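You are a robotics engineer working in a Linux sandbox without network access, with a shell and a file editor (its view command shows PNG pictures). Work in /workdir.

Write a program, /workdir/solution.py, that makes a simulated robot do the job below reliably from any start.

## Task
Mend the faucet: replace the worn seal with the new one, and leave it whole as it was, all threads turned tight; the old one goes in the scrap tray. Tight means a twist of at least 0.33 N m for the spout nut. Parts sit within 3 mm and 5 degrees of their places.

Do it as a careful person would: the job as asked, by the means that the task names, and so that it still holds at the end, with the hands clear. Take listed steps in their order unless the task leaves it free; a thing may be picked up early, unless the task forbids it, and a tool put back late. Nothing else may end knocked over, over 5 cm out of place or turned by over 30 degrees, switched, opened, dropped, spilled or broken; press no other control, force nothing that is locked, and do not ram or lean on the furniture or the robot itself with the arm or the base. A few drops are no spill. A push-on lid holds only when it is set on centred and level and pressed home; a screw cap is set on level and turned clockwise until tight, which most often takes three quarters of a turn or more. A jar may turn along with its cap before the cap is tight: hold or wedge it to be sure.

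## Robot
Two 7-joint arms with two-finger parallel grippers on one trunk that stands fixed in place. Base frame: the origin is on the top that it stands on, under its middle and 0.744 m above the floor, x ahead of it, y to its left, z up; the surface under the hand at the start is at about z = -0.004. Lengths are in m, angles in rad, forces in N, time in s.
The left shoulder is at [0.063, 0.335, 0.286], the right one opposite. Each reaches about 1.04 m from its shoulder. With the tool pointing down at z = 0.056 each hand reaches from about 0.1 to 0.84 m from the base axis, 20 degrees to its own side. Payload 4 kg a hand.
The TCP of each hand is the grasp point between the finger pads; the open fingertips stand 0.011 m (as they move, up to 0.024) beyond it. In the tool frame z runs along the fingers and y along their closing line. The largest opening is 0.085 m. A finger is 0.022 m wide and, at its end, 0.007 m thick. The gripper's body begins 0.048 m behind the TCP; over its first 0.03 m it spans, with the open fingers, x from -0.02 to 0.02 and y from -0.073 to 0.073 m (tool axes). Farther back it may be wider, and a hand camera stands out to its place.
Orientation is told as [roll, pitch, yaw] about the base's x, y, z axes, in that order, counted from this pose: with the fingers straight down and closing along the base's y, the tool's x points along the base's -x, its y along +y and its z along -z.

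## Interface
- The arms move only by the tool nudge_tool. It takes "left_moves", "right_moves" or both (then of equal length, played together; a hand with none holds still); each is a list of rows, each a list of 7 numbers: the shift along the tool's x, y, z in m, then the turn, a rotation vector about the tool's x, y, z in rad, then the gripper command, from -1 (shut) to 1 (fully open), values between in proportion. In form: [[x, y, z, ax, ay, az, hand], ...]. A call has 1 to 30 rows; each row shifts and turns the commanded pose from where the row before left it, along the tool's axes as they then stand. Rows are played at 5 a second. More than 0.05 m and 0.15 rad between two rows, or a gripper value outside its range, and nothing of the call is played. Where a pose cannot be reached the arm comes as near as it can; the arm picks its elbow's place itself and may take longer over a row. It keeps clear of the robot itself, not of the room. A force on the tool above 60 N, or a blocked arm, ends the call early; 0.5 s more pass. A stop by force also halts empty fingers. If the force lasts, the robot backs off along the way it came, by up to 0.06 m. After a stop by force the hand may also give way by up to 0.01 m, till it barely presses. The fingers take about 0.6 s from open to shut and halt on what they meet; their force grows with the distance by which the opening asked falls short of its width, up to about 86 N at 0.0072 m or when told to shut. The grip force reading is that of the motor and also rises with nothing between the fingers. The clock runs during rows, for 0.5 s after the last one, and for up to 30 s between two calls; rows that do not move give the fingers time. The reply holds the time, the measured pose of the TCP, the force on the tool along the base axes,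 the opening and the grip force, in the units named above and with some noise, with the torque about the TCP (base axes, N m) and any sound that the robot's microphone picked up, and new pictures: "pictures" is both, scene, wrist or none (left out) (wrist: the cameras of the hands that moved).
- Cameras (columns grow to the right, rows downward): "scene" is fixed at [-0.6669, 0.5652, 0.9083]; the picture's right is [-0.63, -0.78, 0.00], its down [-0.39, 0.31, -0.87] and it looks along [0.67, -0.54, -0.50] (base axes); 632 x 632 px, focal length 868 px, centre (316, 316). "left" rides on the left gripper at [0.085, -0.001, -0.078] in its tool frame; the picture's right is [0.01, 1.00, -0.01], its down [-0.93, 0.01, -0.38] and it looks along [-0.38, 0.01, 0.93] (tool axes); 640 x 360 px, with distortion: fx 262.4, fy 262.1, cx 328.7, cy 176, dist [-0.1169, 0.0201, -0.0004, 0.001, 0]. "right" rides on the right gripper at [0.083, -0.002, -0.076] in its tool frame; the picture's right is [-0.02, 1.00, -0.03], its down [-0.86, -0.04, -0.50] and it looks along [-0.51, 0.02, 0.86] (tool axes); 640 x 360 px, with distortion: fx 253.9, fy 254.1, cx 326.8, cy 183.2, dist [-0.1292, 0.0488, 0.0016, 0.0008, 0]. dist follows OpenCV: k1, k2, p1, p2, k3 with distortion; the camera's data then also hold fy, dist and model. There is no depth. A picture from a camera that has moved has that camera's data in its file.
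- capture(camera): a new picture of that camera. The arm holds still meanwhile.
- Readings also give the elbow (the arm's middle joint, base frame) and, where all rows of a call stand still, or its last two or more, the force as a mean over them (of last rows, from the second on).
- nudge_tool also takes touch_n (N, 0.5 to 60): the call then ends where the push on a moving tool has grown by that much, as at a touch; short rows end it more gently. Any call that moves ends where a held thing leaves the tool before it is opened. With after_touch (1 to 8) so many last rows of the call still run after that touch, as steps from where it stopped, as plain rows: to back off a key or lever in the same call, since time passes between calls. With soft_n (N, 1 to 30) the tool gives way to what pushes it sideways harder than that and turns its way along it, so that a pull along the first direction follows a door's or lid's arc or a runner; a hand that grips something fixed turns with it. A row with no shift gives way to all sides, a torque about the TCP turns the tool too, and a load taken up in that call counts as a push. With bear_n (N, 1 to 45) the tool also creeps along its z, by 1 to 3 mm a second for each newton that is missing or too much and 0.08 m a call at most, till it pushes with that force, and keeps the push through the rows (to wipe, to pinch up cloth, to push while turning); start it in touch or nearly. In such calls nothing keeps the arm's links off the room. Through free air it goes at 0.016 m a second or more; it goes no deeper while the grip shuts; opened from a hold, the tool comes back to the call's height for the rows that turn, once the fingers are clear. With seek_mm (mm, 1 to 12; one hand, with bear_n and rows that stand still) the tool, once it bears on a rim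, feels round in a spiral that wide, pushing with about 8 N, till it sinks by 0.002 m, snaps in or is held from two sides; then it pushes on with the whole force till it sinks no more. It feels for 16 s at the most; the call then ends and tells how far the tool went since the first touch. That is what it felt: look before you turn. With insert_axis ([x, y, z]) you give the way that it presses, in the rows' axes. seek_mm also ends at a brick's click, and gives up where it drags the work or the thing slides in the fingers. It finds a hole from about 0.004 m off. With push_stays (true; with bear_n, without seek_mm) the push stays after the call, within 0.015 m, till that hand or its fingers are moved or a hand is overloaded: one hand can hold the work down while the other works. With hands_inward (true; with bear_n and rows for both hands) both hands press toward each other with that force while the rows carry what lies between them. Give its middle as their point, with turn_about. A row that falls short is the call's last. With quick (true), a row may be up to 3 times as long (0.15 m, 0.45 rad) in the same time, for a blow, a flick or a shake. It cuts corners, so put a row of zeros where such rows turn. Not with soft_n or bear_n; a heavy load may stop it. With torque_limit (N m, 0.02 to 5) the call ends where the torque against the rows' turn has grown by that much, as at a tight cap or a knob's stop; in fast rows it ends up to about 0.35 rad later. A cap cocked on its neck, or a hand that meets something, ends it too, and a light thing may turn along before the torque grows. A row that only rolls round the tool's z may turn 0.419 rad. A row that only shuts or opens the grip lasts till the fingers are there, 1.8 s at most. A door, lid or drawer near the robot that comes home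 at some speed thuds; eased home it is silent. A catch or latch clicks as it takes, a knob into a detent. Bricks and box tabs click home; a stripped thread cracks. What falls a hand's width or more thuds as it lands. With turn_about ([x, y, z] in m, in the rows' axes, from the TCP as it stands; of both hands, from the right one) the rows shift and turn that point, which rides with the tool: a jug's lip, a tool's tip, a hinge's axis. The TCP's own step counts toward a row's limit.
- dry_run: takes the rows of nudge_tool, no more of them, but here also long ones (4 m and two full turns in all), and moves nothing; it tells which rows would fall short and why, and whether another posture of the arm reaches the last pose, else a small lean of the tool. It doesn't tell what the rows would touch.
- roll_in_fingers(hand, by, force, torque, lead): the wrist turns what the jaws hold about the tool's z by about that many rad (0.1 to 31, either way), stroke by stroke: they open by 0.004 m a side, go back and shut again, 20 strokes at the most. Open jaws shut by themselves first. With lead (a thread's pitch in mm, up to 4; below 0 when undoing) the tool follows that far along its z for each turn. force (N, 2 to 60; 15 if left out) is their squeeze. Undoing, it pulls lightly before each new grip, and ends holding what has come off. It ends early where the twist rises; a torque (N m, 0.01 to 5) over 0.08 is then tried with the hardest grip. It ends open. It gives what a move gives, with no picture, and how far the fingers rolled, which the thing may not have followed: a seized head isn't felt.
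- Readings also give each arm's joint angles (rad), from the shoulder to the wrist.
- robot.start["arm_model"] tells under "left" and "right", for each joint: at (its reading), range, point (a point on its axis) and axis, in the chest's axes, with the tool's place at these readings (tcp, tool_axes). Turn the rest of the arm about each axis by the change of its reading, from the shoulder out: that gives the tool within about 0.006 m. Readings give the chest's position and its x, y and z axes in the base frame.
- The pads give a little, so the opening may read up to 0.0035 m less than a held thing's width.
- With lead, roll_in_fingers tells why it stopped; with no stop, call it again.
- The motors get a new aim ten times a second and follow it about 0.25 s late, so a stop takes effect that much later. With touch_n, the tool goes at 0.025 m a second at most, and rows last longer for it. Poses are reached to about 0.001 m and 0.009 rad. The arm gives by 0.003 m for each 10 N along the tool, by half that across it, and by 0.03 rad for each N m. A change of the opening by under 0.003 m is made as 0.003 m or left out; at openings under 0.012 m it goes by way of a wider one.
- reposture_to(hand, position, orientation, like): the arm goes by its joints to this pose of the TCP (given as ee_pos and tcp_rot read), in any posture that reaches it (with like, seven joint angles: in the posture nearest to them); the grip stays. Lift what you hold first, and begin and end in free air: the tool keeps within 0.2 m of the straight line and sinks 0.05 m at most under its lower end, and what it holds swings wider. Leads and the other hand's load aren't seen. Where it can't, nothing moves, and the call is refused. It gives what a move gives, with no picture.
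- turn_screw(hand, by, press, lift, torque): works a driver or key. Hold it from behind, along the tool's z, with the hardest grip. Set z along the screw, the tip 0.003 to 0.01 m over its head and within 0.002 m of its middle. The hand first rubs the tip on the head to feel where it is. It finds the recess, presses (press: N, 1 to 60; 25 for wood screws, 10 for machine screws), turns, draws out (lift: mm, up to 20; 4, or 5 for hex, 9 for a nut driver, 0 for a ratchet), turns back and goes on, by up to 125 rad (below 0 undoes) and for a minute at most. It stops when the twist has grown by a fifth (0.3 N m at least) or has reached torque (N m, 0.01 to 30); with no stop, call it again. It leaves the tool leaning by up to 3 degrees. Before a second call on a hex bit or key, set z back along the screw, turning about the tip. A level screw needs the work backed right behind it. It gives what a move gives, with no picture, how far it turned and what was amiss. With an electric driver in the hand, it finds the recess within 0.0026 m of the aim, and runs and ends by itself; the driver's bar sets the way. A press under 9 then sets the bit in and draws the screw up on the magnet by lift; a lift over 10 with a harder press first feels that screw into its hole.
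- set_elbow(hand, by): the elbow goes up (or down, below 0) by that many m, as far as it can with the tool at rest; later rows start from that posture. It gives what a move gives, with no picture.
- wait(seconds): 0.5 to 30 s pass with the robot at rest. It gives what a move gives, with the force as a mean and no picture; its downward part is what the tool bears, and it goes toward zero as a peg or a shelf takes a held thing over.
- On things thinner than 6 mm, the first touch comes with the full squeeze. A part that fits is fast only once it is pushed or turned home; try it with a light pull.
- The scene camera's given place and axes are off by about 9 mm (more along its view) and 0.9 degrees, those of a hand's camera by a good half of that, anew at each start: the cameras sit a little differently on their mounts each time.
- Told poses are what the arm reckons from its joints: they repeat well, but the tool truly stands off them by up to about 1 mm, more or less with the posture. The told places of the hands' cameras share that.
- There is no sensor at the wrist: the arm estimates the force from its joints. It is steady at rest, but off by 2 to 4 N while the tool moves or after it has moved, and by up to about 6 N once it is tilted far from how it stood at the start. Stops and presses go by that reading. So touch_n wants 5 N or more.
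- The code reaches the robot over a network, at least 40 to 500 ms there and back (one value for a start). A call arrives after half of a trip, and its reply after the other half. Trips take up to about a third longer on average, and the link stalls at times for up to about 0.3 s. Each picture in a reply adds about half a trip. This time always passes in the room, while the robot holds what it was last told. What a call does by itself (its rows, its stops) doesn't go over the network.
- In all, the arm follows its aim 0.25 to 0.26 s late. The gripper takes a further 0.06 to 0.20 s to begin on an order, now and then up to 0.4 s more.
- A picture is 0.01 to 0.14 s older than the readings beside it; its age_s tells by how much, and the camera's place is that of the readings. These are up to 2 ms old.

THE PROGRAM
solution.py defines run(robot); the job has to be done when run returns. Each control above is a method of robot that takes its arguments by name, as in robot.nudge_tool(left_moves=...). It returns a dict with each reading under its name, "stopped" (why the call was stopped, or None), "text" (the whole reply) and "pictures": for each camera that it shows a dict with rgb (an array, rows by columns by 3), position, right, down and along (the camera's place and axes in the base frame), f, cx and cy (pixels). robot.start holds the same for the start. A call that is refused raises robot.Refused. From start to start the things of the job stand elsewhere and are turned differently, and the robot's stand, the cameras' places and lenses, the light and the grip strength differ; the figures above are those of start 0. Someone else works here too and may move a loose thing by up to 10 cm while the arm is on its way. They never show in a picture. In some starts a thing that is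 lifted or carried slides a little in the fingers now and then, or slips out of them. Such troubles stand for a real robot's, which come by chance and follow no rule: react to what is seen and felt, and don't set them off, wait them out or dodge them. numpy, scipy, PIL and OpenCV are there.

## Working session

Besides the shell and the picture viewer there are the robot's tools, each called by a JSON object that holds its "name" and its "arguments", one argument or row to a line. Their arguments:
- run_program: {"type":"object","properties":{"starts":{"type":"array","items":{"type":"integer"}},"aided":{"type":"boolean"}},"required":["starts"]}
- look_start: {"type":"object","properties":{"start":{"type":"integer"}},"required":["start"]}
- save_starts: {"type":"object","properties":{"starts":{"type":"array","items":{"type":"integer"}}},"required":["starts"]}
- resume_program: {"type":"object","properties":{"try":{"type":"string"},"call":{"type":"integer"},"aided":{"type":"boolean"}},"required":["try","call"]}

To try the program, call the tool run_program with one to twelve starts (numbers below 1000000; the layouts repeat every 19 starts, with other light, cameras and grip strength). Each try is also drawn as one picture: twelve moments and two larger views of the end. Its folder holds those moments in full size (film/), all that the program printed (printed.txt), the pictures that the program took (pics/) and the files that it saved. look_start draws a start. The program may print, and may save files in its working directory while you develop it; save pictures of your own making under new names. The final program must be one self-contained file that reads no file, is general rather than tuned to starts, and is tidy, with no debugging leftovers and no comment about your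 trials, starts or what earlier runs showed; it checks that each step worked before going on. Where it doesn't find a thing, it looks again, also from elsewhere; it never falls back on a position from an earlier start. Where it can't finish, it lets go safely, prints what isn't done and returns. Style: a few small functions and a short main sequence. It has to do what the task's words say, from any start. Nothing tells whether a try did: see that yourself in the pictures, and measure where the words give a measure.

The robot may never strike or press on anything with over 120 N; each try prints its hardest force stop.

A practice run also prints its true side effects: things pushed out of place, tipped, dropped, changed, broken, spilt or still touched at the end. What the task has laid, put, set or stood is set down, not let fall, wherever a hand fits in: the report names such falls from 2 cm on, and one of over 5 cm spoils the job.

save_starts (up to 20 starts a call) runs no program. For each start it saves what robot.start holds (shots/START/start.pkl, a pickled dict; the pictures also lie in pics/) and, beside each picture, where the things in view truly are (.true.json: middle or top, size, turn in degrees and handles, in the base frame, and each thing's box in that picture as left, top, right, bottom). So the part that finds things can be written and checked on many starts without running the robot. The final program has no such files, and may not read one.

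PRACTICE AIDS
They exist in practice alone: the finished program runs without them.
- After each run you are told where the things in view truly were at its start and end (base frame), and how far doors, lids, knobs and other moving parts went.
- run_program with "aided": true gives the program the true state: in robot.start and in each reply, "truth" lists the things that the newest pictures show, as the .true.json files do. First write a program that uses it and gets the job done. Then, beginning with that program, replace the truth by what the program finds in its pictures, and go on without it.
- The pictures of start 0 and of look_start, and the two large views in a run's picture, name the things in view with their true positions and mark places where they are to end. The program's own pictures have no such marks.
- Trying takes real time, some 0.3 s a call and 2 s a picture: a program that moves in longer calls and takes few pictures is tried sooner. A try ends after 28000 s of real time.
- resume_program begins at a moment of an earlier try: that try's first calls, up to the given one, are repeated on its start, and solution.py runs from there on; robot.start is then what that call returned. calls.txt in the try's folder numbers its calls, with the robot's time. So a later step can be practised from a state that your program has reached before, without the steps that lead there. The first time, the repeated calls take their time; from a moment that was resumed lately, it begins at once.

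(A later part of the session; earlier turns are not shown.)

{"name": "run_program", "arguments": {
  "starts": [1024,1025,1026,1027,1028,1029,1030,1031,1032,1033,1034,1035]
}}

```text
start 1024: the program ran to its end; ended at 1306 s after 484 calls; force stops 0; side effects: none; picture: runs/056_start1024/film.png
truly, at the start (base frame, m): spout middle [0.35, 0.198, 0.098], turned 73.0 degrees; slip ring middle [0.329, 0.133, 0.119], turned -92.0 degrees; spout nut middle [0.329, 0.132, 0.13], turned 85.0 degrees; trim dome middle [0.329, 0.132, 0.146], turned -92.0 degrees; faucet lever middle [0.361, 0.131, 0.175], turned -92.0 degrees; worn seal middle [0.329, 0.132, 0.058], turned -92.0 degrees; scrap tray top [0.397, -0.105, -0.003], turned -83.0 degrees; leaflet middle [0.589, -0.105, 0.134], turned -90.0 degrees; scrap tray middle [0.397, -0.105, 0.006], turned -83.0 degrees
truly, at the end (base frame, m): new seal middle [0.33, 0.133, 0.058], turned -91.0 degrees; spout middle [0.349, 0.198, 0.099], turned 73.0 degrees; slip ring middle [0.329, 0.131, 0.118], turned -94.0 degrees; spout nut middle [0.329, 0.132, 0.129], turned -88.0 degrees; trim dome middle [0.329, 0.132, 0.146], turned -105.0 degrees; faucet lever middle [0.361, 0.131, 0.175], turned -92.0 degrees; worn seal middle [0.398, -0.106, 0.002], turned -147.0 degrees; scrap tray top [0.397, -0.105, -0.003], turned -83.0 degrees; box of waffle mix middle [0.308, -0.384, 0.088], turned 115.0 degrees

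start 1025: the program ran to its end; ended at 1521 s after 549 calls; force stops 0; side effects: none; picture: runs/056_start1025/film.png
truly, at the start (base frame, m): new seal middle [0.187, 0.139, -0.003], turned -95.0 degrees; spout middle [0.309, 0.07, 0.097], turned 60.0 degrees; slip ring middle [0.275, 0.01, 0.119], turned -104.0 degrees; spout nut middle [0.275, 0.01, 0.13], turned -142.0 degrees; trim dome middle [0.275, 0.01, 0.145], turned -105.0 degrees; faucet lever middle [0.305, 0.002, 0.175], turned -105.0 degrees; worn seal middle [0.274, 0.009, 0.057], turned -105.0 degrees; scrap tray top [0.226, -0.131, -0.004], turned 74.0 degrees; leaflet middle [0.447, -0.148, 0.118], turned -102.0 degrees; scrap tray middle [0.226, -0.131, 0.005], turned 74.0 degrees; yellow triangle tile middle [0.311, 0.32, -0.002], turned 112.0 degrees
truly, at the end (base frame, m): new seal middle [0.275, 0.009, 0.057], turned -96.0 degrees; spout middle [0.308, 0.07, 0.098], turned 60.0 degrees; slip ring middle [0.274, 0.009, 0.118], turned 70.0 degrees; spout nut middle [0.275, 0.01, 0.129], turned -140.0 degrees; trim dome middle [0.275, 0.01, 0.145], turned -107.0 degrees; faucet lever middle [0.305, 0.001, 0.175], turned -105.0 degrees; worn seal middle [0.224, -0.128, 0.001], turned 57.0 degrees; scrap tray top [0.226, -0.131, -0.004], turned 74.0 degrees; can of peach halves middle [0.397, -0.493, 0.047], turned -63.0 degrees

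start 1026: the program ran to its end; ended at 877 s after 274 calls; force stops 0; side effects: none; picture: runs/056_start1026/film.png
truly, at the start (base frame, m): new seal middle [0.112, -0.19, 0.001], turned 76.0 degrees; spout middle [0.378, 0.083, 0.109], turned 85.0 degrees; slip ring middle [0.371, 0.01, 0.13], turned -80.0 degrees; spout nut middle [0.371, 0.01, 0.142], turned -80.0 degrees; trim dome middle [0.371, 0.01, 0.159], turned -80.0 degrees; faucet lever middle [0.404, 0.016, 0.191], turned -80.0 degrees; worn seal middle [0.371, 0.01, 0.065], turned -80.0 degrees; scrap tray top [0.465, -0.177, -0.001], turned -86.0 degrees; leaflet middle [0.67, -0.024, 0.135], turned -77.0 degrees; scrap tray middle [0.465, -0.177, 0.008], turned -86.0 degrees
truly, at the end (base frame, m): 
The faucet is not mended: right hand out of reach, approached as far as the arm can. Parts that are off it: new seal, faucet lever, trim dome.

start 1027: the program ran to its end; ended at 1480 s after 563 calls; force stops 0; side effects: none; picture: runs/056_start1027/film.png
truly, at the start (base frame, m): new seal middle [0.441, 0.056, 0.001], turned -137.0 degrees; spout middle [0.374, 0.148, 0.102], turned 33.0 degrees; slip ring middle [0.316, 0.11, 0.124], turned -132.0 degrees; spout nut middle [0.315, 0.11, 0.136], turned -57.0 degrees; trim dome middle [0.315, 0.11, 0.151], turned -132.0 degrees; faucet lever middle [0.339, 0.088, 0.181], turned -132.0 degrees; worn seal middle [0.315, 0.11, 0.062], turned -132.0 degrees; scrap tray top [0.241, -0.111, 0.0], turned -146.0 degrees; leaflet middle [0.49, -0.11, 0.135], turned -131.0 degrees
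truly, at the end (base frame, m): new seal middle [0.316, 0.11, 0.062], turned -157.0 degrees; spout middle [0.374, 0.147, 0.104], turned 32.0 degrees; slip ring middle [0.315, 0.11, 0.124], turned -148.0 degrees; spout nut middle [0.315, 0.11, 0.135], turned -179.0 degrees; trim dome middle [0.315, 0.11, 0.151], turned -73.0 degrees; faucet lever middle [0.339, 0.088, 0.181], turned -133.0 degrees; worn seal middle [0.242, -0.113, 0.005], turned 123.0 degrees; scrap tray top [0.241, -0.111, 0.0], turned -146.0 degrees

start 1028: the program ran to its end; ended at 1067 s after 433 calls; force stops 0; side effects: none; picture: runs/056_start1028/film.png
truly, at the start (base frame, m): new seal middle [0.514, -0.367, 0.0], turned 151.0 degrees; spout middle [0.325, 0.054, 0.107], turned 70.0 degrees; slip ring middle [0.3, -0.014, 0.127], turned -95.0 degrees; spout nut middle [0.3, -0.014, 0.139], turned -95.0 degrees; trim dome middle [0.3, -0.014, 0.156], turned -95.0 degrees; faucet lever middle [0.333, -0.017, 0.187], turned -95.0 degrees; worn seal middle [0.3, -0.014, 0.064], turned -95.0 degrees; scrap tray top [0.129, -0.191, 0.0], turned -86.0 degrees; leaflet middle [0.52, -0.089, 0.13], turned -93.0 degrees
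truly, at the end (base frame, m): new seal middle [0.3, -0.014, 0.064], turned 35.0 degrees; spout middle [0.326, 0.054, 0.107], turned 69.0 degrees; slip ring middle [0.299, -0.014, 0.127], turned -102.0 degrees; spout nut middle [0.3, -0.014, 0.139], turned -148.0 degrees; trim dome middle [0.3, -0.014, 0.156], turned -95.0 degrees; faucet lever middle [0.333, -0.018, 0.187], turned -98.0 degrees; worn seal middle [0.129, -0.194, 0.005], turned -161.0 degrees; scrap tray top [0.129, -0.191, 0.0], turned -86.0 degrees

start 1029: the program ran to its end; ended at 1089 s after 433 calls; force stops 0; side effects: none; picture: runs/056_start1029/film.png
truly, at the start (base frame, m): new seal middle [0.174, -0.251, -0.002], turned 78.0 degrees; spout middle [0.379, 0.225, 0.103], turned 61.0 degrees; slip ring middle [0.344, 0.163, 0.123], turned -104.0 degrees; spout nut middle [0.344, 0.163, 0.134], turned -104.0 degrees; trim dome middle [0.344, 0.163, 0.151], turned -104.0 degrees; faucet lever middle [0.376, 0.155, 0.182], turned -104.0 degrees; worn seal middle [0.344, 0.163, 0.06], turned -104.0 degrees; scrap tray top [0.32, -0.035, -0.003], turned -11.0 degrees; leaflet middle [0.555, 0.008, 0.13], turned -96.0 degrees
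truly, at the end (base frame, m): new seal middle [0.345, 0.163, 0.06], turned -121.0 degrees; spout middle [0.379, 0.225, 0.102], turned 62.0 degrees; slip ring middle [0.344, 0.162, 0.123], turned -100.0 degrees; spout nut middle [0.344, 0.163, 0.134], turned 1.0 degrees; trim dome middle [0.344, 0.163, 0.151], turned -104.0 degrees; faucet lever middle [0.376, 0.155, 0.182], turned -103.0 degrees; worn seal middle [0.319, -0.037, 0.002], turned 135.0 degrees; scrap tray top [0.32, -0.035, -0.003], turned -11.0 degrees

start 1030: the program ran to its end; ended at 886 s after 285 calls; force stops 0; side effects: none; picture: runs/056_start1030/film.png
truly, at the start (base frame, m): spout middle [0.294, -0.101, 0.097], turned 65.0 degrees; slip ring middle [0.266, -0.163, 0.117], turned -100.0 degrees; spout nut middle [0.266, -0.163, 0.128], turned -100.0 degrees; trim dome middle [0.266, -0.163, 0.144], turned -100.0 degrees; faucet lever middle [0.297, -0.168, 0.174], turned -100.0 degrees; worn seal middle [0.266, -0.163, 0.057], turned -100.0 degrees; scrap tray top [0.264, -0.306, -0.004], turned 88.0 degrees; book winter cooking middle [0.403, -0.643, 0.092], turned -59.0 degrees; tall mug middle [0.155, -0.584, 0.062], turned 96.0 degrees
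truly, at the end (base frame, m): new seal middle [0.111, 0.121, -0.003], turned 52.0 degrees; spout middle [0.363, -0.015, 0.02], turned 120.0 degrees; slip ring middle [0.361, 0.17, -0.004], turned 55.0 degrees; spout nut middle [0.37, -0.49, -0.002], turned -115.0 degrees; trim dome middle [0.49, 0.16, 0.0], turned -170.0 degrees; faucet lever middle [0.414, 0.075, 0.002], turned 10.0 degrees; worn seal middle [0.447, 0.041, 0.016], turned -105.0 degrees; scrap tray top [0.264, -0.306, -0.004], turned 88.0 degrees; book winter cooking middle [0.403, -0.643, 0.092], turned -59.0 degrees
The faucet is not mended: right hand out of reach, approached as far as the arm can. Parts that are off it: faucet lever, trim dome, new seal, spout nut, slip ring, worn seal, spout.

start 1031: the program ran to its end; ended at 1107 s after 477 calls; force stops 0; side effects: none; picture: runs/056_start1031/film.png
truly, at the start (base frame, m): new seal middle [0.063, -0.13, -0.004], turned -92.0 degrees; spout middle [0.325, 0.176, 0.098], turned 85.0 degrees; slip ring middle [0.319, 0.106, 0.12], turned -80.0 degrees; spout nut middle [0.319, 0.106, 0.132], turned 52.0 degrees; trim dome middle [0.319, 0.106, 0.147], turned -80.0 degrees; faucet lever middle [0.35, 0.112, 0.177], turned -80.0 degrees; worn seal middle [0.319, 0.106, 0.058], turned -80.0 degrees; scrap tray top [0.356, -0.032, -0.005], turned 12.0 degrees; can of iced tea middle [0.29, -0.221, 0.047], turned -24.0 degrees; box of waffle mix middle [0.469, 0.441, 0.087], turned -123.0 degrees; leaflet middle [0.573, 0.051, 0.124], turned -79.0 degrees; scrap tray middle [0.356, -0.032, 0.004], turned 12.0 degrees
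truly, at the end (base frame, m): new seal middle [0.318, 0.106, 0.058], turned 86.0 degrees; spout middle [0.325, 0.175, 0.099], turned 85.0 degrees; slip ring middle [0.318, 0.106, 0.119], turned -82.0 degrees; spout nut middle [0.319, 0.106, 0.13], turned 37.0 degrees; trim dome middle [0.319, 0.106, 0.147], turned -76.0 degrees; faucet lever middle [0.35, 0.112, 0.177], turned -80.0 degrees; worn seal middle [0.355, -0.031, 0.0], turned 26.0 degrees; scrap tray top [0.356, -0.032, -0.005], turned 12.0 degrees; box of waffle mix middle [0.469, 0.441, 0.087], turned -123.0 degrees

start 1032: the program ran to its end; ended at 1152 s after 461 calls; force stops 0; side effects: none; picture: runs/056_start1032/film.png
truly, at the start (base frame, m): new seal middle [0.2, -0.573, -0.003], turned -34.0 degrees; spout middle [0.323, -0.047, 0.104], turned 67.0 degrees; slip ring middle [0.294, -0.115, 0.127], turned -98.0 degrees; spout nut middle [0.294, -0.115, 0.14], turned -43.0 degrees; trim dome middle [0.294, -0.115, 0.156], turned -98.0 degrees; faucet lever middle [0.327, -0.12, 0.188], turned -98.0 degrees; worn seal middle [0.294, -0.115, 0.062], turned -98.0 degrees; scrap tray top [0.156, -0.144, -0.004], turned -105.0 degrees; leaflet middle [0.526, -0.219, 0.129], turned -90.0 degrees; cream cleanser middle [0.311, -0.308, 0.1], turned -154.0 degrees; jar of oregano middle [0.26, -0.421, 0.041], turned 47.0 degrees
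truly, at the end (base frame, m): new seal middle [0.294, -0.115, 0.062], turned 76.0 degrees; spout middle [0.324, -0.049, 0.106], turned 65.0 degrees; slip ring middle [0.293, -0.116, 0.127], turned -100.0 degrees; spout nut middle [0.294, -0.115, 0.138], turned 3.0 degrees; trim dome middle [0.294, -0.115, 0.156], turned -98.0 degrees; faucet lever middle [0.327, -0.119, 0.188], turned -97.0 degrees; worn seal middle [0.154, -0.145, 0.001], turned 179.0 degrees; scrap tray top [0.156, -0.144, -0.004], turned -105.0 degrees; cream cleanser middle [0.311, -0.308, 0.1], turned -154.0 degrees; jar of oregano middle [0.26, -0.421, 0.041], turned 47.0 degrees

start 1033: the program ran to its end; ended at 821 s after 299 calls; force stops 0; side effects: none; picture: runs/056_start1033/film.png
truly, at the start (base frame, m): new seal middle [0.093, 0.008, 0.003], turned -12.0 degrees; spout middle [0.388, 0.062, 0.108], turned 60.0 degrees; slip ring middle [0.351, -0.001, 0.132], turned -104.0 degrees; spout nut middle [0.351, -0.001, 0.144], turned 15.0 degrees; trim dome middle [0.351, -0.001, 0.16], turned -105.0 degrees; faucet lever middle [0.383, -0.01, 0.191], turned -105.0 degrees; worn seal middle [0.351, -0.002, 0.067], turned -105.0 degrees; scrap tray top [0.184, -0.038, 0.003], turned 85.0 degrees; leaflet middle [0.552, -0.168, 0.137], turned -114.0 degrees
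truly, at the end (base frame, m): new seal middle [0.351, -0.001, 0.067], turned 88.0 degrees; spout middle [0.389, 0.061, 0.108], turned 59.0 degrees; slip ring middle [0.218, 0.324, 0.024], turned 24.0 degrees; spout nut middle [0.331, -0.161, 0.005], turned -151.0 degrees; trim dome middle [0.54, 0.151, 0.007], turned 116.0 degrees; faucet lever middle [0.158, 0.187, 0.009], turned -79.0 degrees; worn seal middle [0.178, -0.04, 0.007], turned -178.0 degrees; scrap tray top [0.184, -0.038, 0.003], turned 85.0 degrees; white diamond tile middle [0.328, 0.526, 0.004], turned -61.0 degrees; white diamond tile middle [0.415, 0.452, 0.004], turned -101.0 degrees
The faucet is not mended: right hand out of reach, approached as far as the arm can. Parts that are off it: faucet lever, trim dome, spout nut, slip ring, worn seal.

start 1034: the program ran to its end; ended at 1291 s after 453 calls; force stops 0; side effects: none; picture: runs/056_start1034/film.png
truly, at the start (base frame, m): new seal middle [0.285, -0.299, -0.003], turned -140.0 degrees; spout middle [0.343, 0.127, 0.103], turned 89.0 degrees; slip ring middle [0.341, 0.055, 0.125], turned -76.0 degrees; spout nut middle [0.341, 0.055, 0.136], turned 128.0 degrees; trim dome middle [0.341, 0.055, 0.153], turned -76.0 degrees; faucet lever middle [0.373, 0.062, 0.184], turned -76.0 degrees; worn seal middle [0.341, 0.054, 0.061], turned -76.0 degrees; scrap tray top [0.474, -0.117, -0.004], turned -82.0 degrees; leaflet middle [0.635, -0.023, 0.12], turned -78.0 degrees
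truly, at the end (base frame, m): new seal middle [0.341, 0.055, 0.061], turned 179.0 degrees; spout middle [0.342, 0.127, 0.103], turned 89.0 degrees; slip ring middle [0.341, 0.054, 0.124], turned -85.0 degrees; spout nut middle [0.341, 0.055, 0.135], turned -172.0 degrees; trim dome middle [0.341, 0.055, 0.153], turned -75.0 degrees; faucet lever middle [0.373, 0.062, 0.184], turned -78.0 degrees; worn seal middle [0.476, -0.117, 0.001], turned 163.0 degrees; scrap tray top [0.476, -0.117, -0.004], turned -82.0 degrees

start 1035: the program ran to its end; ended at 1152 s after 450 calls; force stops 0; side effects: none; picture: runs/056_start1035/film.png
truly, at the start (base frame, m): new seal middle [0.073, -0.154, 0.003], turned 67.0 degrees; spout middle [0.295, 0.218, 0.106], turned 74.0 degrees; slip ring middle [0.275, 0.15, 0.127], turned -91.0 degrees; spout nut middle [0.275, 0.149, 0.139], turned 76.0 degrees; trim dome middle [0.275, 0.149, 0.155], turned -91.0 degrees; faucet lever middle [0.307, 0.149, 0.185], turned -91.0 degrees; worn seal middle [0.275, 0.149, 0.065], turned -91.0 degrees; scrap tray top [0.297, 0.02, 0.002], turned -2.0 degrees; leaflet middle [0.533, 0.074, 0.134], turned -90.0 degrees; book winter cooking middle [0.414, 0.434, 0.098], turned -4.0 degrees; jar of oregano middle [0.42, -0.237, 0.046], turned -41.0 degrees; scrap tray middle [0.297, 0.02, 0.011], turned -2.0 degrees; book orchard letters middle [0.538, -0.343, 0.108], turned 45.0 degrees
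truly, at the end (base frame, m): new seal middle [0.275, 0.15, 0.065], turned -144.0 degrees; spout middle [0.295, 0.217, 0.107], turned 73.0 degrees; slip ring middle [0.274, 0.149, 0.127], turned -13.0 degrees; spout nut middle [0.275, 0.149, 0.138], turned -132.0 degrees; trim dome middle [0.275, 0.149, 0.155], turned -91.0 degrees; faucet lever middle [0.307, 0.148, 0.185], turned -92.0 degrees; worn seal middle [0.296, 0.026, 0.007], turned -1.0 degrees; scrap tray top [0.297, 0.02, 0.002], turned -2.0 degrees; book winter cooking middle [0.414, 0.434, 0.098], turned -4.0 degrees; book orchard letters middle [0.538, -0.343, 0.108], turned 45.0 degrees
```

```bash
cd /workdir && ls runs/056_start1026 && ls runs/056_start1026/pics | tail -50 | tr '\n' ' ' && tail -40 runs/056_start1026/calls.txt | cut -c1-220
```

```text
calls.txt
film
film.png
pics
printed.txt
solution.py
219_left.json 219_left.png 222_left.json 222_left.png 226_left.json 226_left.png 228_left.json 228_left.png 232_left.json 232_left.png 234_left.json 234_left.png 238_left.json 238_left.png 243_left.json 243_left.png 248_left.json 248_left.png 250_left.json 250_left.png 254_left.json 254_left.png 256_left.json 256_left.png 260_left.json 260_left.png 264_left.json 264_left.png 268_left.json 268_left.png 270_left.json 270_left.png 273_left.json 273_left.png 275_left.json 275_left.png 282_right.json 282_right.png 286_right.json 286_right.png 293_left.json 293_left.png 295_left.json 295_left.png 298_left.json 298_left.png 300_left.json 300_left.png 307_right.json 307_right.png 235 730.5 s nudge_tool
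236 737.2 s nudge_tool
237 738.9 s nudge_tool
238 750.5 s nudge_tool
239 750.8 s capture
240 757.6 s nudge_tool
241 758.5 s nudge_tool
242 767.9 s nudge_tool
243 768.1 s capture
244 769.5 s nudge_tool
245 770.5 s nudge_tool
246 777.2 s nudge_tool
247 778.1 s nudge_tool
248 781.2 s nudge_tool
249 781.4 s capture
250 785.4 s nudge_tool
251 785.7 s capture
252 792.5 s nudge_tool
253 795.2 s nudge_tool
254 795.4 s capture
255 799.4 s nudge_tool
256 799.7 s capture
257 806.4 s nudge_tool
258 807.8 s nudge_tool
259 814.6 s nudge_tool
260 817.5 s nudge_tool
261 828.9 s nudge_tool
262 829.1 s capture
263 836.0 s nudge_tool
264 839.9 s nudge_tool
265 846.3 s nudge_tool
266 847.7 s nudge_tool
267 852.1 s reposture_to
268 858.0 s nudge_tool
269 864.1 s nudge_tool
270 865.4 s nudge_tool
271 872.4 s nudge_tool
272 873.3 s nudge_tool
273 874.6 s nudge_tool
274 876.9 s nudge_tool
```

View /workdir/runs/056_start1026/film.png

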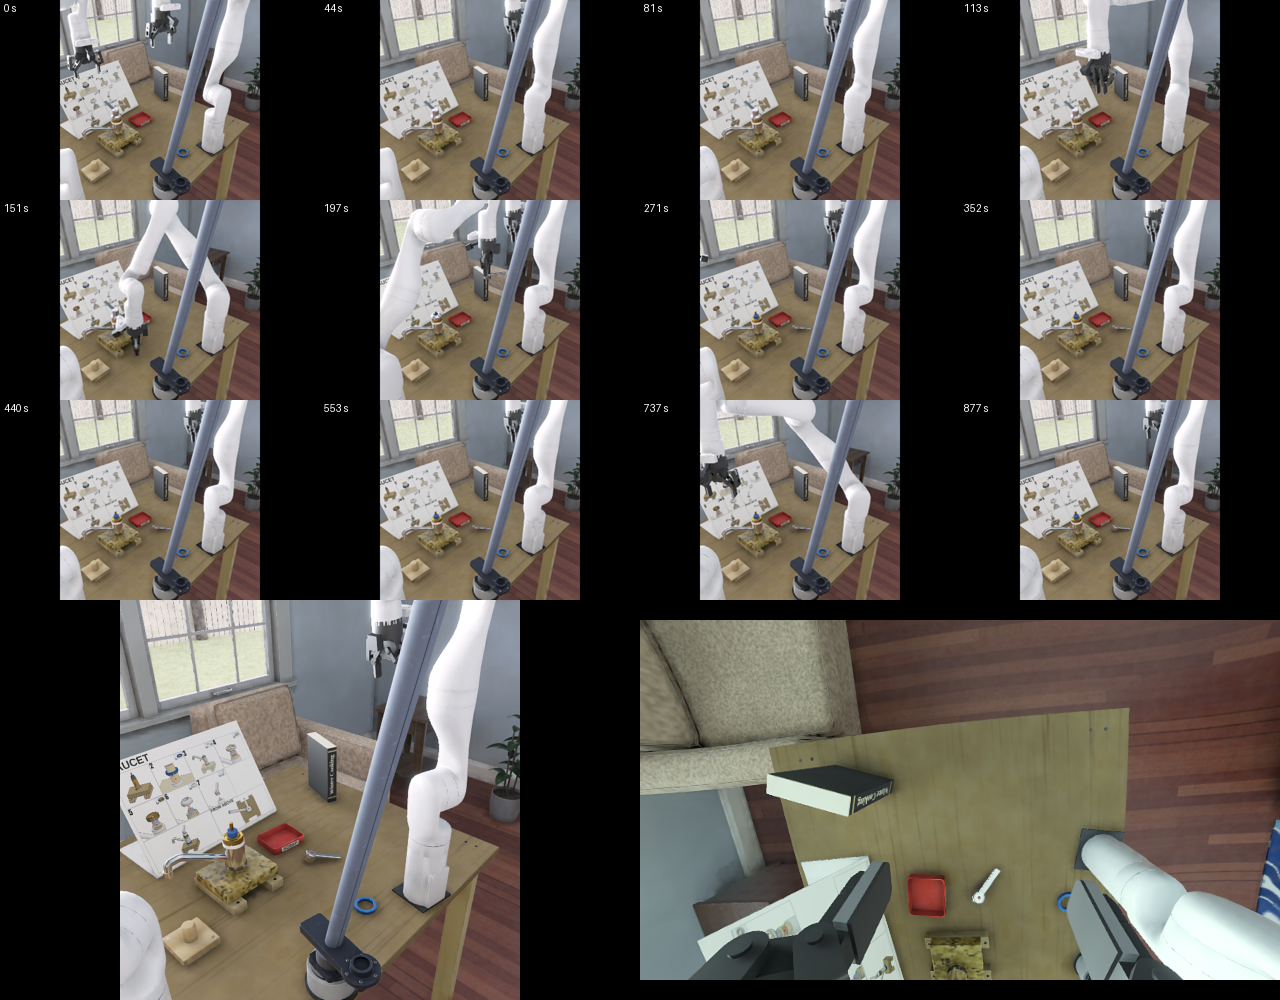

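```bash
cd /workdir && ls runs/056_start1026/pics/*.png | xargs -n1 basename | tr '\n' ' '; echo; sed -n 60,130p runs/056_start1026/calls.txt | tr '\n' ';'; cat dev/mont.py; cat runs/056_start1026/pics/307_right.json | tr -d ' \n'
```

```text
000_left.png 000_right.png 000_scene.png 005_right.png 010_left.png 012_right.png 015_right.png 019_left.png 021_left.png 026_left.png 028_left.png 031_left.png 033_left.png 036_left.png 038_left.png 044_right.png 046_right.png 049_right.png 051_right.png 054_right.png 056_right.png 059_right.png 061_right.png 065_right.png 068_right.png 117_left.png 119_left.png 123_left.png 125_left.png 130_left.png 133_left.png 138_left.png 140_left.png 144_left.png 146_left.png 151_left.png 155_left.png 160_left.png 162_left.png 166_left.png 168_left.png 173_left.png 176_left.png 181_left.png 183_left.png 186_left.png 188_left.png 193_left.png 198_left.png 205_right.png 207_right.png 211_right.png 213_right.png 219_left.png 222_left.png 226_left.png 228_left.png 232_left.png 234_left.png 238_left.png 243_left.png 248_left.png 250_left.png 254_left.png 256_left.png 260_left.png 264_left.png 268_left.png 270_left.png 273_left.png 275_left.png 282_right.png 286_right.png 293_left.png 295_left.png 298_left.png 300_left.png 307_right.png 
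60 172.9 s nudge_tool;61 175.6 s nudge_tool;62 177.3 s nudge_tool;63 178.7 s nudge_tool;64 181.0 s nudge_tool;65 182.7 s nudge_tool;66 185.0 s nudge_tool;67 186.2 s nudge_tool;68 187.1 s nudge_tool;69 188.0 s nudge_tool;70 189.3 s nudge_tool;71 196.9 s nudge_tool;72 198.8 s nudge_tool;73 209.8 s nudge_tool;74 212.8 s nudge_tool;75 214.5 s nudge_tool;76 216.3 s nudge_tool;77 223.1 s nudge_tool;78 226.0 s nudge_tool;79 227.5 s nudge_tool;80 229.0 s nudge_tool;81 231.4 s nudge_tool;82 232.9 s nudge_tool;83 234.8 s nudge_tool;84 236.3 s nudge_tool;85 237.3 s nudge_tool;86 238.6 s nudge_tool;87 246.1 s nudge_tool;88 253.6 s nudge_tool;89 255.3 s nudge_tool;90 256.2 s nudge_tool;91 259.6 s nudge_tool;92 259.8 s capture;93 264.1 s nudge_tool;94 264.3 s capture;95 271.1 s nudge_tool;96 273.8 s nudge_tool;97 274.0 s capture;98 278.3 s nudge_tool;99 278.5 s capture;100 281.3 s nudge_tool;101 284.1 s nudge_tool;102 295.2 s nudge_tool;103 295.5 s capture;104 301.4 s nudge_tool;105 310.7 s nudge_tool;106 310.9 s capture;107 312.3 s nudge_tool;108 313.2 s nudge_tool;109 317.1 s nudge_tool;110 317.4 s capture;111 321.6 s nudge_tool;112 321.8 s capture;113 328.6 s nudge_tool;114 331.5 s nudge_tool;115 331.7 s capture;116 336.0 s nudge_tool;117 336.2 s capture;118 338.9 s nudge_tool;119 341.2 s nudge_tool;120 352.3 s nudge_tool;121 352.6 s capture;122 359.5 s nudge_tool;123 360.9 s nudge_tool;124 370.2 s nudge_tool;125 370.4 s capture;126 371.8 s nudge_tool;127 372.8 s nudge_tool;128 378.7 s nudge_tool;129 378.9 s capture;130 383.1 s nudge_tool;import sys, pickle
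from PIL import Image, ImageDraw
import numpy as np
def load(f):
    if f.endswith('.pkl'):
        d=pickle.load(open(f,'rb')); return Image.fromarray((d['pic'] if 'pic' in d else d)['rgb'])
    return Image.open(f).convert('RGB')
out, nc, sc = sys.argv[1], int(sys.argv[2]), float(sys.argv[3])
ims=[load(f) for f in sys.argv[4:]]
ims=[i.resize((int(i.width*sc),int(i.height*sc)),Image.LANCZOS) for i in ims]
w=max(i.width for i in ims); h=max(i.height for i in ims)
M=Image.new('RGB',(w*nc,h*((len(ims)+nc-1)//nc)))
for k,i in enumerate(ims):
    ImageDraw.Draw(i).text((2,2),sys.argv[4+k][-34:],fill=(255,255,0))
    M.paste(i,(w*(k%nc),h*(k//nc)))
M.save(out)
{"position":[0.3881,0.2681,0.1314],"right":[-0.1952,0.9755,-0.1009],"down":[0.7339,0.2136,0.6448],"along":[0.6506,0.0518,-0.7577],"f":245.6,"cx":318.9,"cy":183.3,"fy":245.4,"dist":[-0.132,0.0549,-0.0005,0.0009,0],"model":"radial","age_s":0.113}
```

View /workdir/runs/056_start1030/film.png

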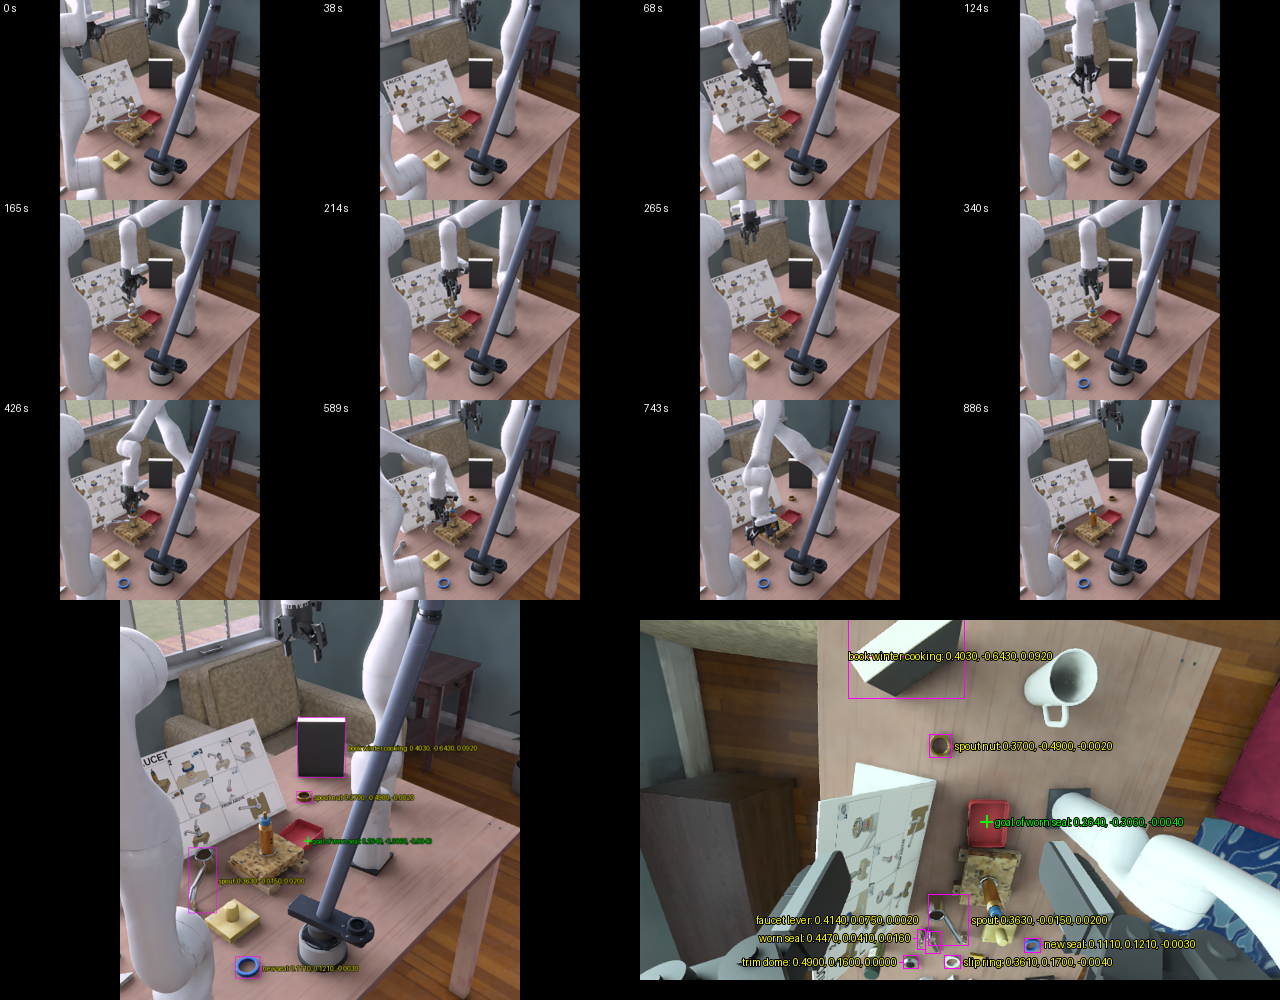

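View /workdir/runs/056_start1033/film.png

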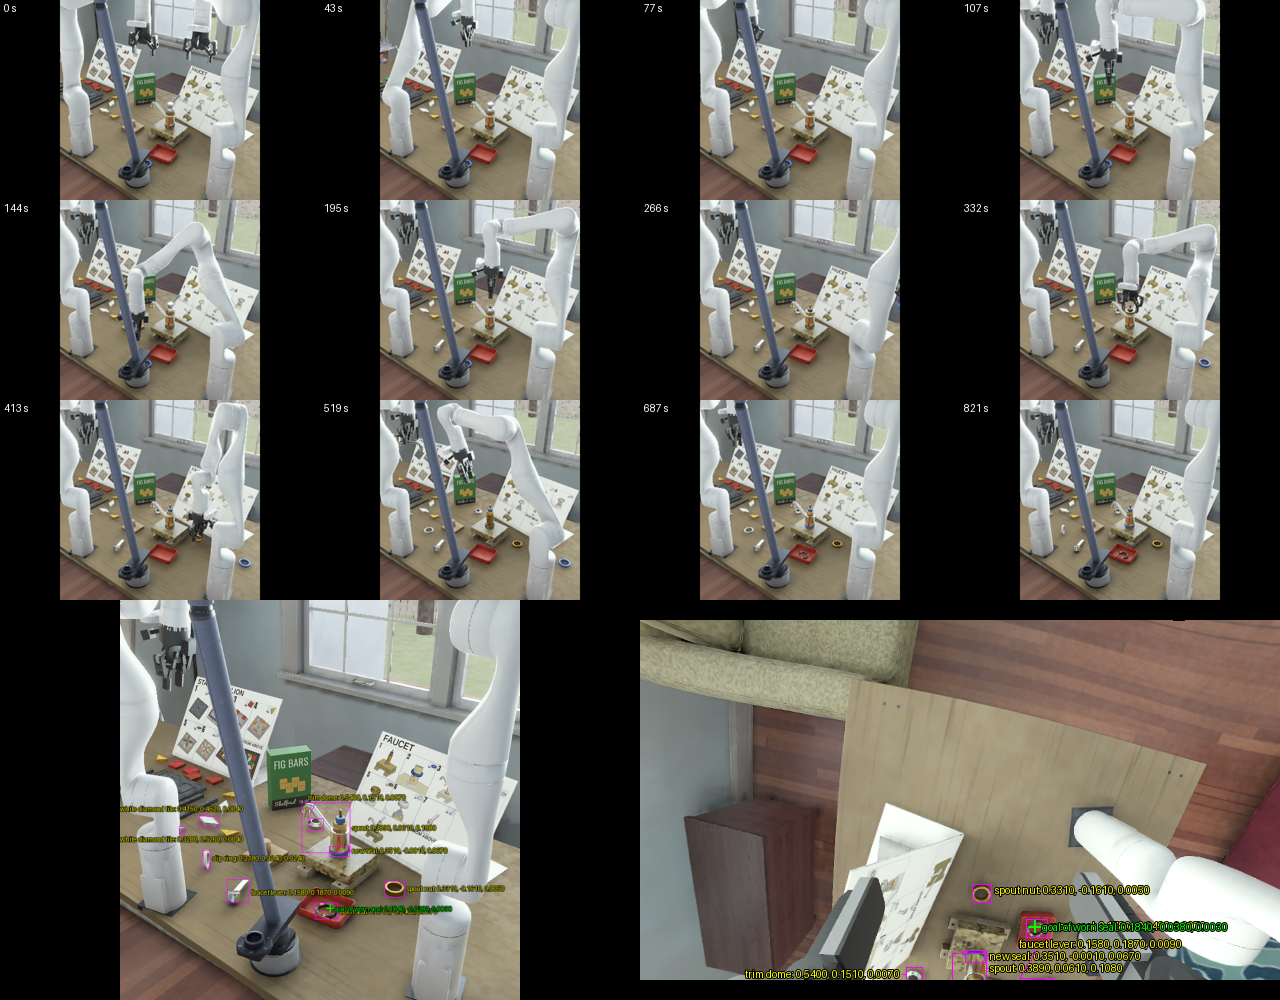

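```bash
cd /workdir && ls runs/056_start1033/pics/*.png | xargs -n1 basename | tr '\n' ' '; echo; sed -n 236,299p runs/056_start1033/calls.txt | sed 's/ s nudge_tool//' | tr '\n' ';'; echo; ls runs/056_start1030/pics/*.png | xargs -n1 basename | tr '\n' ' '; echo; sed -n 190,285p runs/056_start1030/calls.txt | sed 's/ s nudge_tool//' | tr '\n' ';'; cat dev/state.py dev/st.py; cd runs/056_start1026/pics; python3 /workdir/dev/mont.py /workdir/v/a.png 2 1 117_left.png 119_left.png 123_left.png 125_left.png 130_left.png 133_left.png
```

```text
000_left.png 000_right.png 000_scene.png 005_right.png 010_left.png 012_right.png 015_right.png 019_left.png 021_left.png 026_left.png 028_left.png 031_left.png 033_left.png 036_left.png 038_left.png 044_right.png 046_right.png 049_right.png 051_right.png 054_right.png 056_right.png 059_right.png 061_right.png 065_right.png 068_right.png 114_right.png 243_right.png 248_right.png 253_right.png 287_left.png 289_left.png 291_left.png 294_left.png 307_right.png 319_left.png 321_left.png 324_left.png 326_left.png 332_right.png 
236 634.3;237 635.9;238 637.4;239 638.2;240 640.4;241 647.2;242 648.8;243 655.5;244 656.9;245 657.1 s capture;246 658.9;247 659.0 s capture;248 660.7;249 660.8 s capture;250 662.7;251 668.1;252 668.2 s capture;253 672.8;254 675.4;255 676.2;256 677.8;257 679.0;258 680.5;259 687.1;260 688.7;261 690.5;262 697.6;263 709.0;264 709.0 s capture;265 710.1;266 712.5;267 713.3;268 715.5;269 717.1;270 718.7;271 719.5;272 726.9;273 729.1;274 731.9;275 732.1 s capture;276 736.5;277 736.6 s capture;278 743.2;279 746.4;280 746.5 s capture;281 750.8;282 750.9 s capture;283 757.7;284 760.0;285 766.7;286 780.0;287 780.1 s capture;288 785.8;289 787.0;290 787.8;291 796.8 s reposture_to;292 803.6;293 805.6;294 806.9;295 808.1;296 815.0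;297 817.4;298 818.8;299 821.0;
000_left.png 000_right.png 000_scene.png 005_right.png 010_left.png 012_right.png 015_right.png 019_left.png 021_left.png 027_left.png 029_left.png 032_left.png 034_left.png 037_left.png 039_left.png 045_right.png 047_right.png 050_right.png 052_right.png 055_right.png 057_right.png 060_right.png 062_right.png 066_right.png 069_right.png 122_left.png 266_right.png 269_right.png 272_right.png 274_right.png 279_right.png 281_right.png 285_right.png 287_right.png 291_right.png 295_right.png 299_right.png 301_right.png 304_right.png 306_right.png 311_right.png 
190 572.6;191 574.2;192 581.1;193 582.5;194 584.2;195 586.8;196 589.2;197 591.3;198 593.3;199 597.2;200 598.2;201 599.7;202 606.6;203 608.2;204 615.1;205 616.7;206 618.6;207 625.4;208 626.8;209 627.8;210 629.4;211 630.5;212 632.1;213 634.0;214 635.0;215 636.6;216 638.3;217 640.3;218 644.4;219 645.4;220 647.7;221 651.9;222 653.7;223 654.8;224 657.8;225 658.2 s capture;226 662.6;227 662.9 s capture;228 670.0;229 672.8;230 673.1 s capture;231 677.5;232 677.9 s capture;233 680.9;234 682.3;235 683.4;236 688.4;237 688.8 s capture;238 693.2;239 693.5 s capture;240 700.5;241 703.4;242 703.7 s capture;243 708.1;244 708.5 s capture;245 711.3;246 714.9;247 726.8;248 727.1 s capture;249 733.5;250 743.1;251 743.4 s capture;252 745.1;253 746.1;254 751.4;255 751.7 s capture;256 756.1;257 756.5 s capture;258 763.5;259 766.5;260 766.9 s capture;261 771.3;262 771.6 s capture;263 774.6;264 780.6;265 792.3;266 792.7 s capture;267 799.7;268 801.6;269 808.3;270 810.5;271 819.9 s reposture_to;272 826.8;273 830.6;274 837.3;275 838.7;276 845.6;277 850.4;278 857.0;279 868.9;280 872.3;281 874.1;282 876.0;283 877.6;284 884.6;285 885.9;# state.py RUNDIR CALL -> dev/st.py
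import pickle, sys, numpy as np
D = pickle.load(open(f'/workdir/runs/{sys.argv[1]}/calls.pkl', 'rb')); st = D['state']
def plain(x): return {k: plain(v) for k, v in x.items()} if isinstance(x, dict) else np.array(x).tolist()
st['opening'] = {}; st['strength'] = {}
for c in D['calls']:
    if c['n'] <= int(sys.argv[2]) and c['name'] == 'nudge_tool':
        st['opening'][c['hand']] = (c['kw'][c['hand'] + '_moves'][-1][6] + 1) * 0.0425
        st['strength'].setdefault(c['hand'], c['reply'][c['hand'] + '_finger_force'])
open('/workdir/dev/st.py', 'w').write(f'STATE = {plain(st)!r}\n' + open('/workdir/dev/res.py').read())
STATE = {'foot': [0.5196467697521269, -0.05841974863071239, -0.0012854624670162948], 'scale': 0.9924158972836858, 'yaws': {'faucet lever': 4.633849164044945, 'spout': 5.969026041820607}, 'mounts': {'right': [-0.002890872578336256, 0.0009211680293495587, -0.007781007239380979, -0.01094734359956822, -0.006762282481492281, 0.006121163986592215], 'left': [0.0035291106710092605, -0.0001818684285086205, -0.003075485823771625, -0.00616282606680298, 0.0023469563520856353, -9.276098562633646e-05]}, 'bench': {'right': [129.3499298095703, 103.894287109375, 87.90856170654297], 'left': [103.47220611572266, 93.21329498291016, 74.8363037109375]}, 'work': 'left', 'opening': {'right': 0.0200005, 'left': 0.0200005}, 'strength': {'right': 48.1, 'left': 54.9}}
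def resumed(robot, run=None):
    """A site rebuilt from an earlier try's saved state."""
    site = Site.__new__(Site); SPY.site = site
    readings = dict(robot.start)
    site.hands = [Hand(robot, name, readings) for name in ('right', 'left')]
    st = STATE
    site.hand, site.helper = sorted(site.hands, key=lambda h: h.name != st['work'])
    site.foot, site.scale = np.array(st['foot']), st['scale']
    site.yaws = {p: st['yaws'][p.name] for p in (LEVER, DOME, NUT, RING, SPOUT, WORN_SEAL, NEW_SEAL) if p.name in st['yaws']}
    site.facing = site.yaws[LEVER]; site.places = {}; site.tried = []; site.searched = []; site.skew = 0; site.strokes = 8
    for h in site.hands:
        h.mount = np.array(st['mounts'][h.name]); h.bench = np.array(st['bench'][h.name]); h.opening = st['opening'][h.name]; h.strength = st['strength'][h.name]
    return site
```

View /workdir/v/a.png

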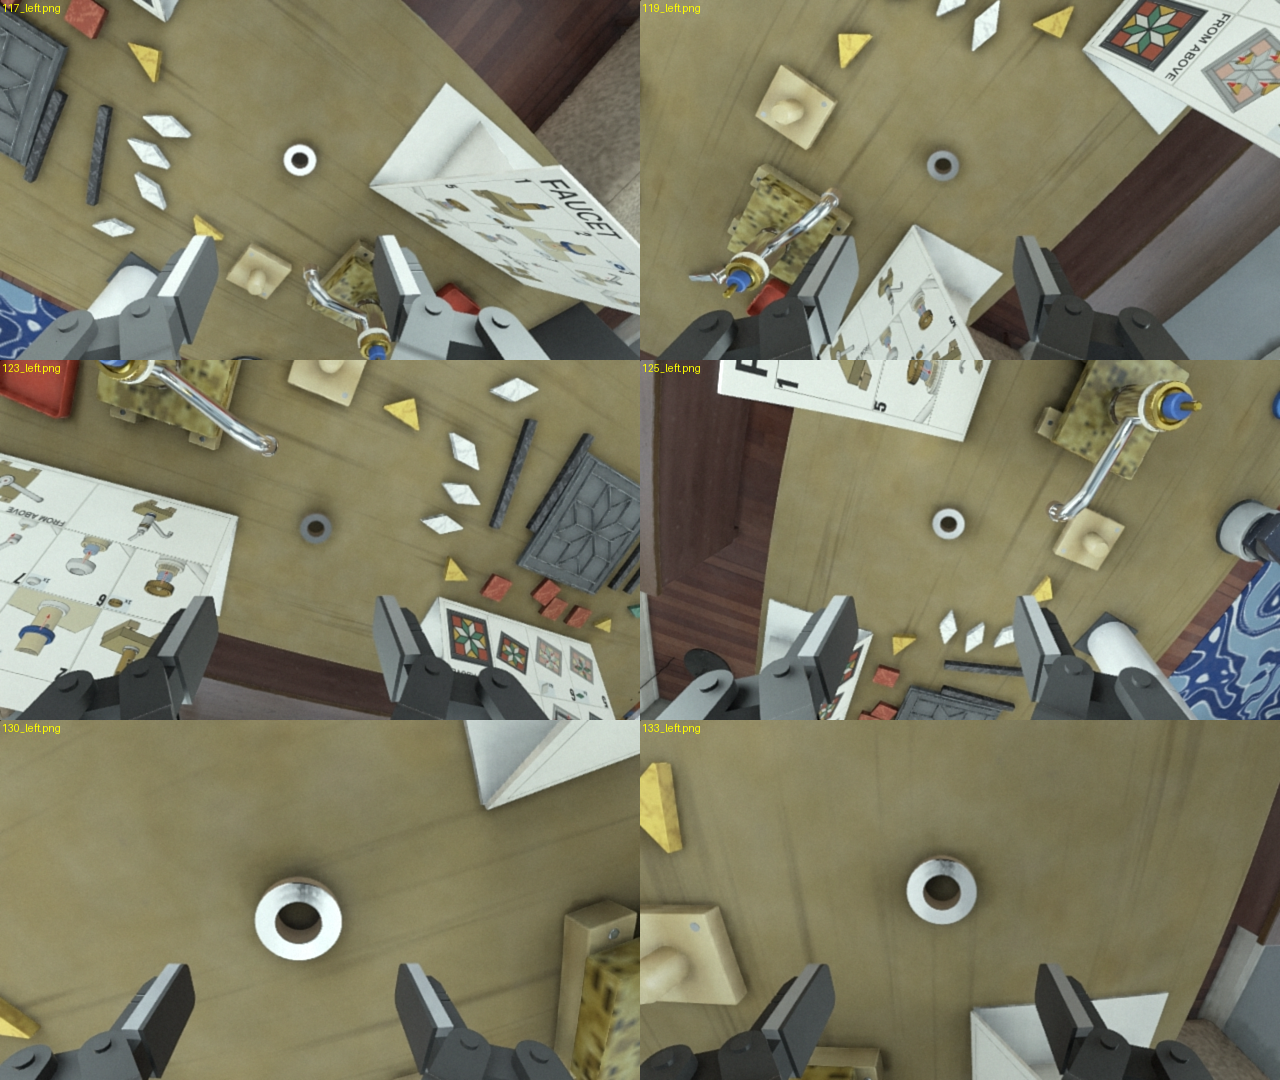

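```bash
cd /workdir; cd runs; python3 /workdir/dev/mont.py /workdir/v/a.png 2 1 056_start1030/pics/{266,269,272,274}_right.png 056_start1033/pics/{287,289,291,294}_left.png; cat ../dev/e19.py; cat ../dev/ds.py
```

```text
def experiment(robot):
    site = Site(robot); rng = np.random.default_rng()
    survey(site); dot = find_faucet(site); map_bench(site, dot); feel_bench(site, dot)
    hand, helper = site.hand, site.helper
    nearer = min(site.hands, key=lambda arm: apart(arm.shoulder, dot))
    def raw(h, poses, opens, **k):
        rows = []
        for (p, R), o in zip(poses, opens):
            rows.append([*(h.R.T @ (p - h.p)), *turn_between(h.R, R), o / 0.0425 - 1]); h.p, h.R = p, R
        h.opening = opens[-1]
        h.note(robot.nudge_tool(**{h.name + '_moves': np.round(rows, 4).tolist()}, **k)); h.load = None
    def flick(site, h, part):
        g = float(h.read('finger_gap')) + 0.004
        h.line(h.p - 0.008 * UP)
        p = h.p + [*rng.normal(0, 0.004, 2), 0.025]
        raw(h, [(h.p, h.R), (p, h.R), (p + 0.01 * UP, h.R)] + [(p + 0.01 * UP, h.R)] * 6, [g] * 9)
    def midway(site, h, part):
        g = float(h.read('finger_gap')) + (0.005 if part.force else 0.02)
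        if part is SPOUT: poses = h.route(*h.aside, HIGH)
        else:
            spot = site.free_spot(0.04, (h, part))
            poses = h.route(*site.roomiest(h, [grasp(part, spot + 0.035 * UP, yaw, part.lean) for yaw in YAWS]), HIGH)
        k = rng.integers(3, len(poses) - 4)
        if k > 20: h.play(poses[:k - 20]); poses = poses[k - 20:]; k = 20
        raw(h, poses[:k + 3] + [poses[k + 2]] * 6, [h.opening] * k + [g] * 9)
    out = []
    for h, part, how in (nearer, LEVER, flick), (nearer, DOME, midway), (hand, NUT, midway), (hand, RING, midway), (helper, SPOUT, midway), (hand, WORN_SEAL, midway):
        site.make_way(h); take(site, h, part); how(site, h, part); at = h.p
        rise_clear(site, h); h.jaws(0.02)
        look_round(h, site.foot if how is flick else at_height(at, 0))
        t = SPY.T[part.name]; c = np.array(t['centre'])
        out.append(f"{part.name.split()[-1]} z{at[2]*1e3:.0f} d{apart(c, at)*1e3:.0f} h{(c[2]-site.foot[2])*1e3:.0f} t{t['tilt']}")
    print(' | '.join(out))
import pickle, glob, types, sys, re
import numpy as np
np.set_printoptions(precision=3, suppress=True, linewidth=200)
for f in sorted(glob.glob('/workdir/src/p*.py')): exec(compile(open(f).read(), f, 'exec'))
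def fake(name, pose=None, q=None):
    rd = {name + '_ee_pos': [0.3, 0, 0.4], name + '_tcp_rot': [0, 0, 0], name + '_joint angles': [0] * 7, name + '_finger_gap': 0.085}
    return Hand(None, name, rd)
def load(f):
    raw = pickle.load(open(f, 'rb'))
    H = {n: fake(n) for n in ('left', 'right')}
    V = []; T = {}
    for r in raw:
        h = H[r['hand']]
        h.readings[h.name + '_ee_pos'] = r['pose'][0]; h.readings[h.name + '_tcp_rot'] = angles(r['pose'][1])[::-1]
        h.readings[h.name + '_finger_gap'] = r.get('gap', 0.085)
        v = View(h, r['pic']); v.tag = r['tag']; v.raw = r; v.pose = r['pose']; v.truth = {t['name']: t for t in r['truth'] or []}
        V.append(v)
        for t in r['truth'] or []: T.setdefault(t['name'] + ('' if 'centre' in t else ' top'), t)
    return V, T, H
def surveys(*pats):
    for f in sorted(sum((glob.glob(f'/workdir/runs/{p}*/views.pkl') for p in pats or ['01[56]']), [])):
        n = int(re.search(r'start(\d+)', f).group(1))
        if n != 72: yield (n, *load(f))
def mont(ims, nc, out):
    ims = [np.nan_to_num(i).clip(0, 255).astype(np.uint8) for i in ims]
    ims = [np.dstack([i] * 3) if i.ndim == 2 else i for i in ims]
    while len(ims) % nc: ims.append(ims[0] * 0)
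    cv2.imwrite(out, np.vstack([np.hstack(ims[i:i + nc]) for i in range(0, len(ims), nc)])[..., ::-1])
def label(im, s):
    im = np.ascontiguousarray(np.nan_to_num(im).clip(0, 255).astype(np.uint8)); cv2.putText(im, str(s), (2, 11), 0, 0.4, (255, 255, 0)); return im
def facts(T):
    c = np.array(T['worn seal']['centre']); z0 = T['leaflet']['foot_top_z'][0]
    s = (T['faucet lever']['foot_top_z'][1] - z0) / 0.216
    return at_height(c, z0 + 0.2015 * s), z0, s

def runs(*pats):
    """full runs: number, views, start truth, hands (calibrated), state"""
    for f in sorted(sum((glob.glob(f'/workdir/runs/{p}*/calls.pkl') for p in pats), [])):
        V, T, H = load(f.replace('calls.pkl', 'views.pkl')); st = pickle.load(open(f, 'rb'))['state']
        for n in H: H[n].mount = st['mounts'][n]; H[n].bench = st['bench'][n]
        yield int(re.search(r'start(\d+)', f).group(1)), V, T, H, st
```

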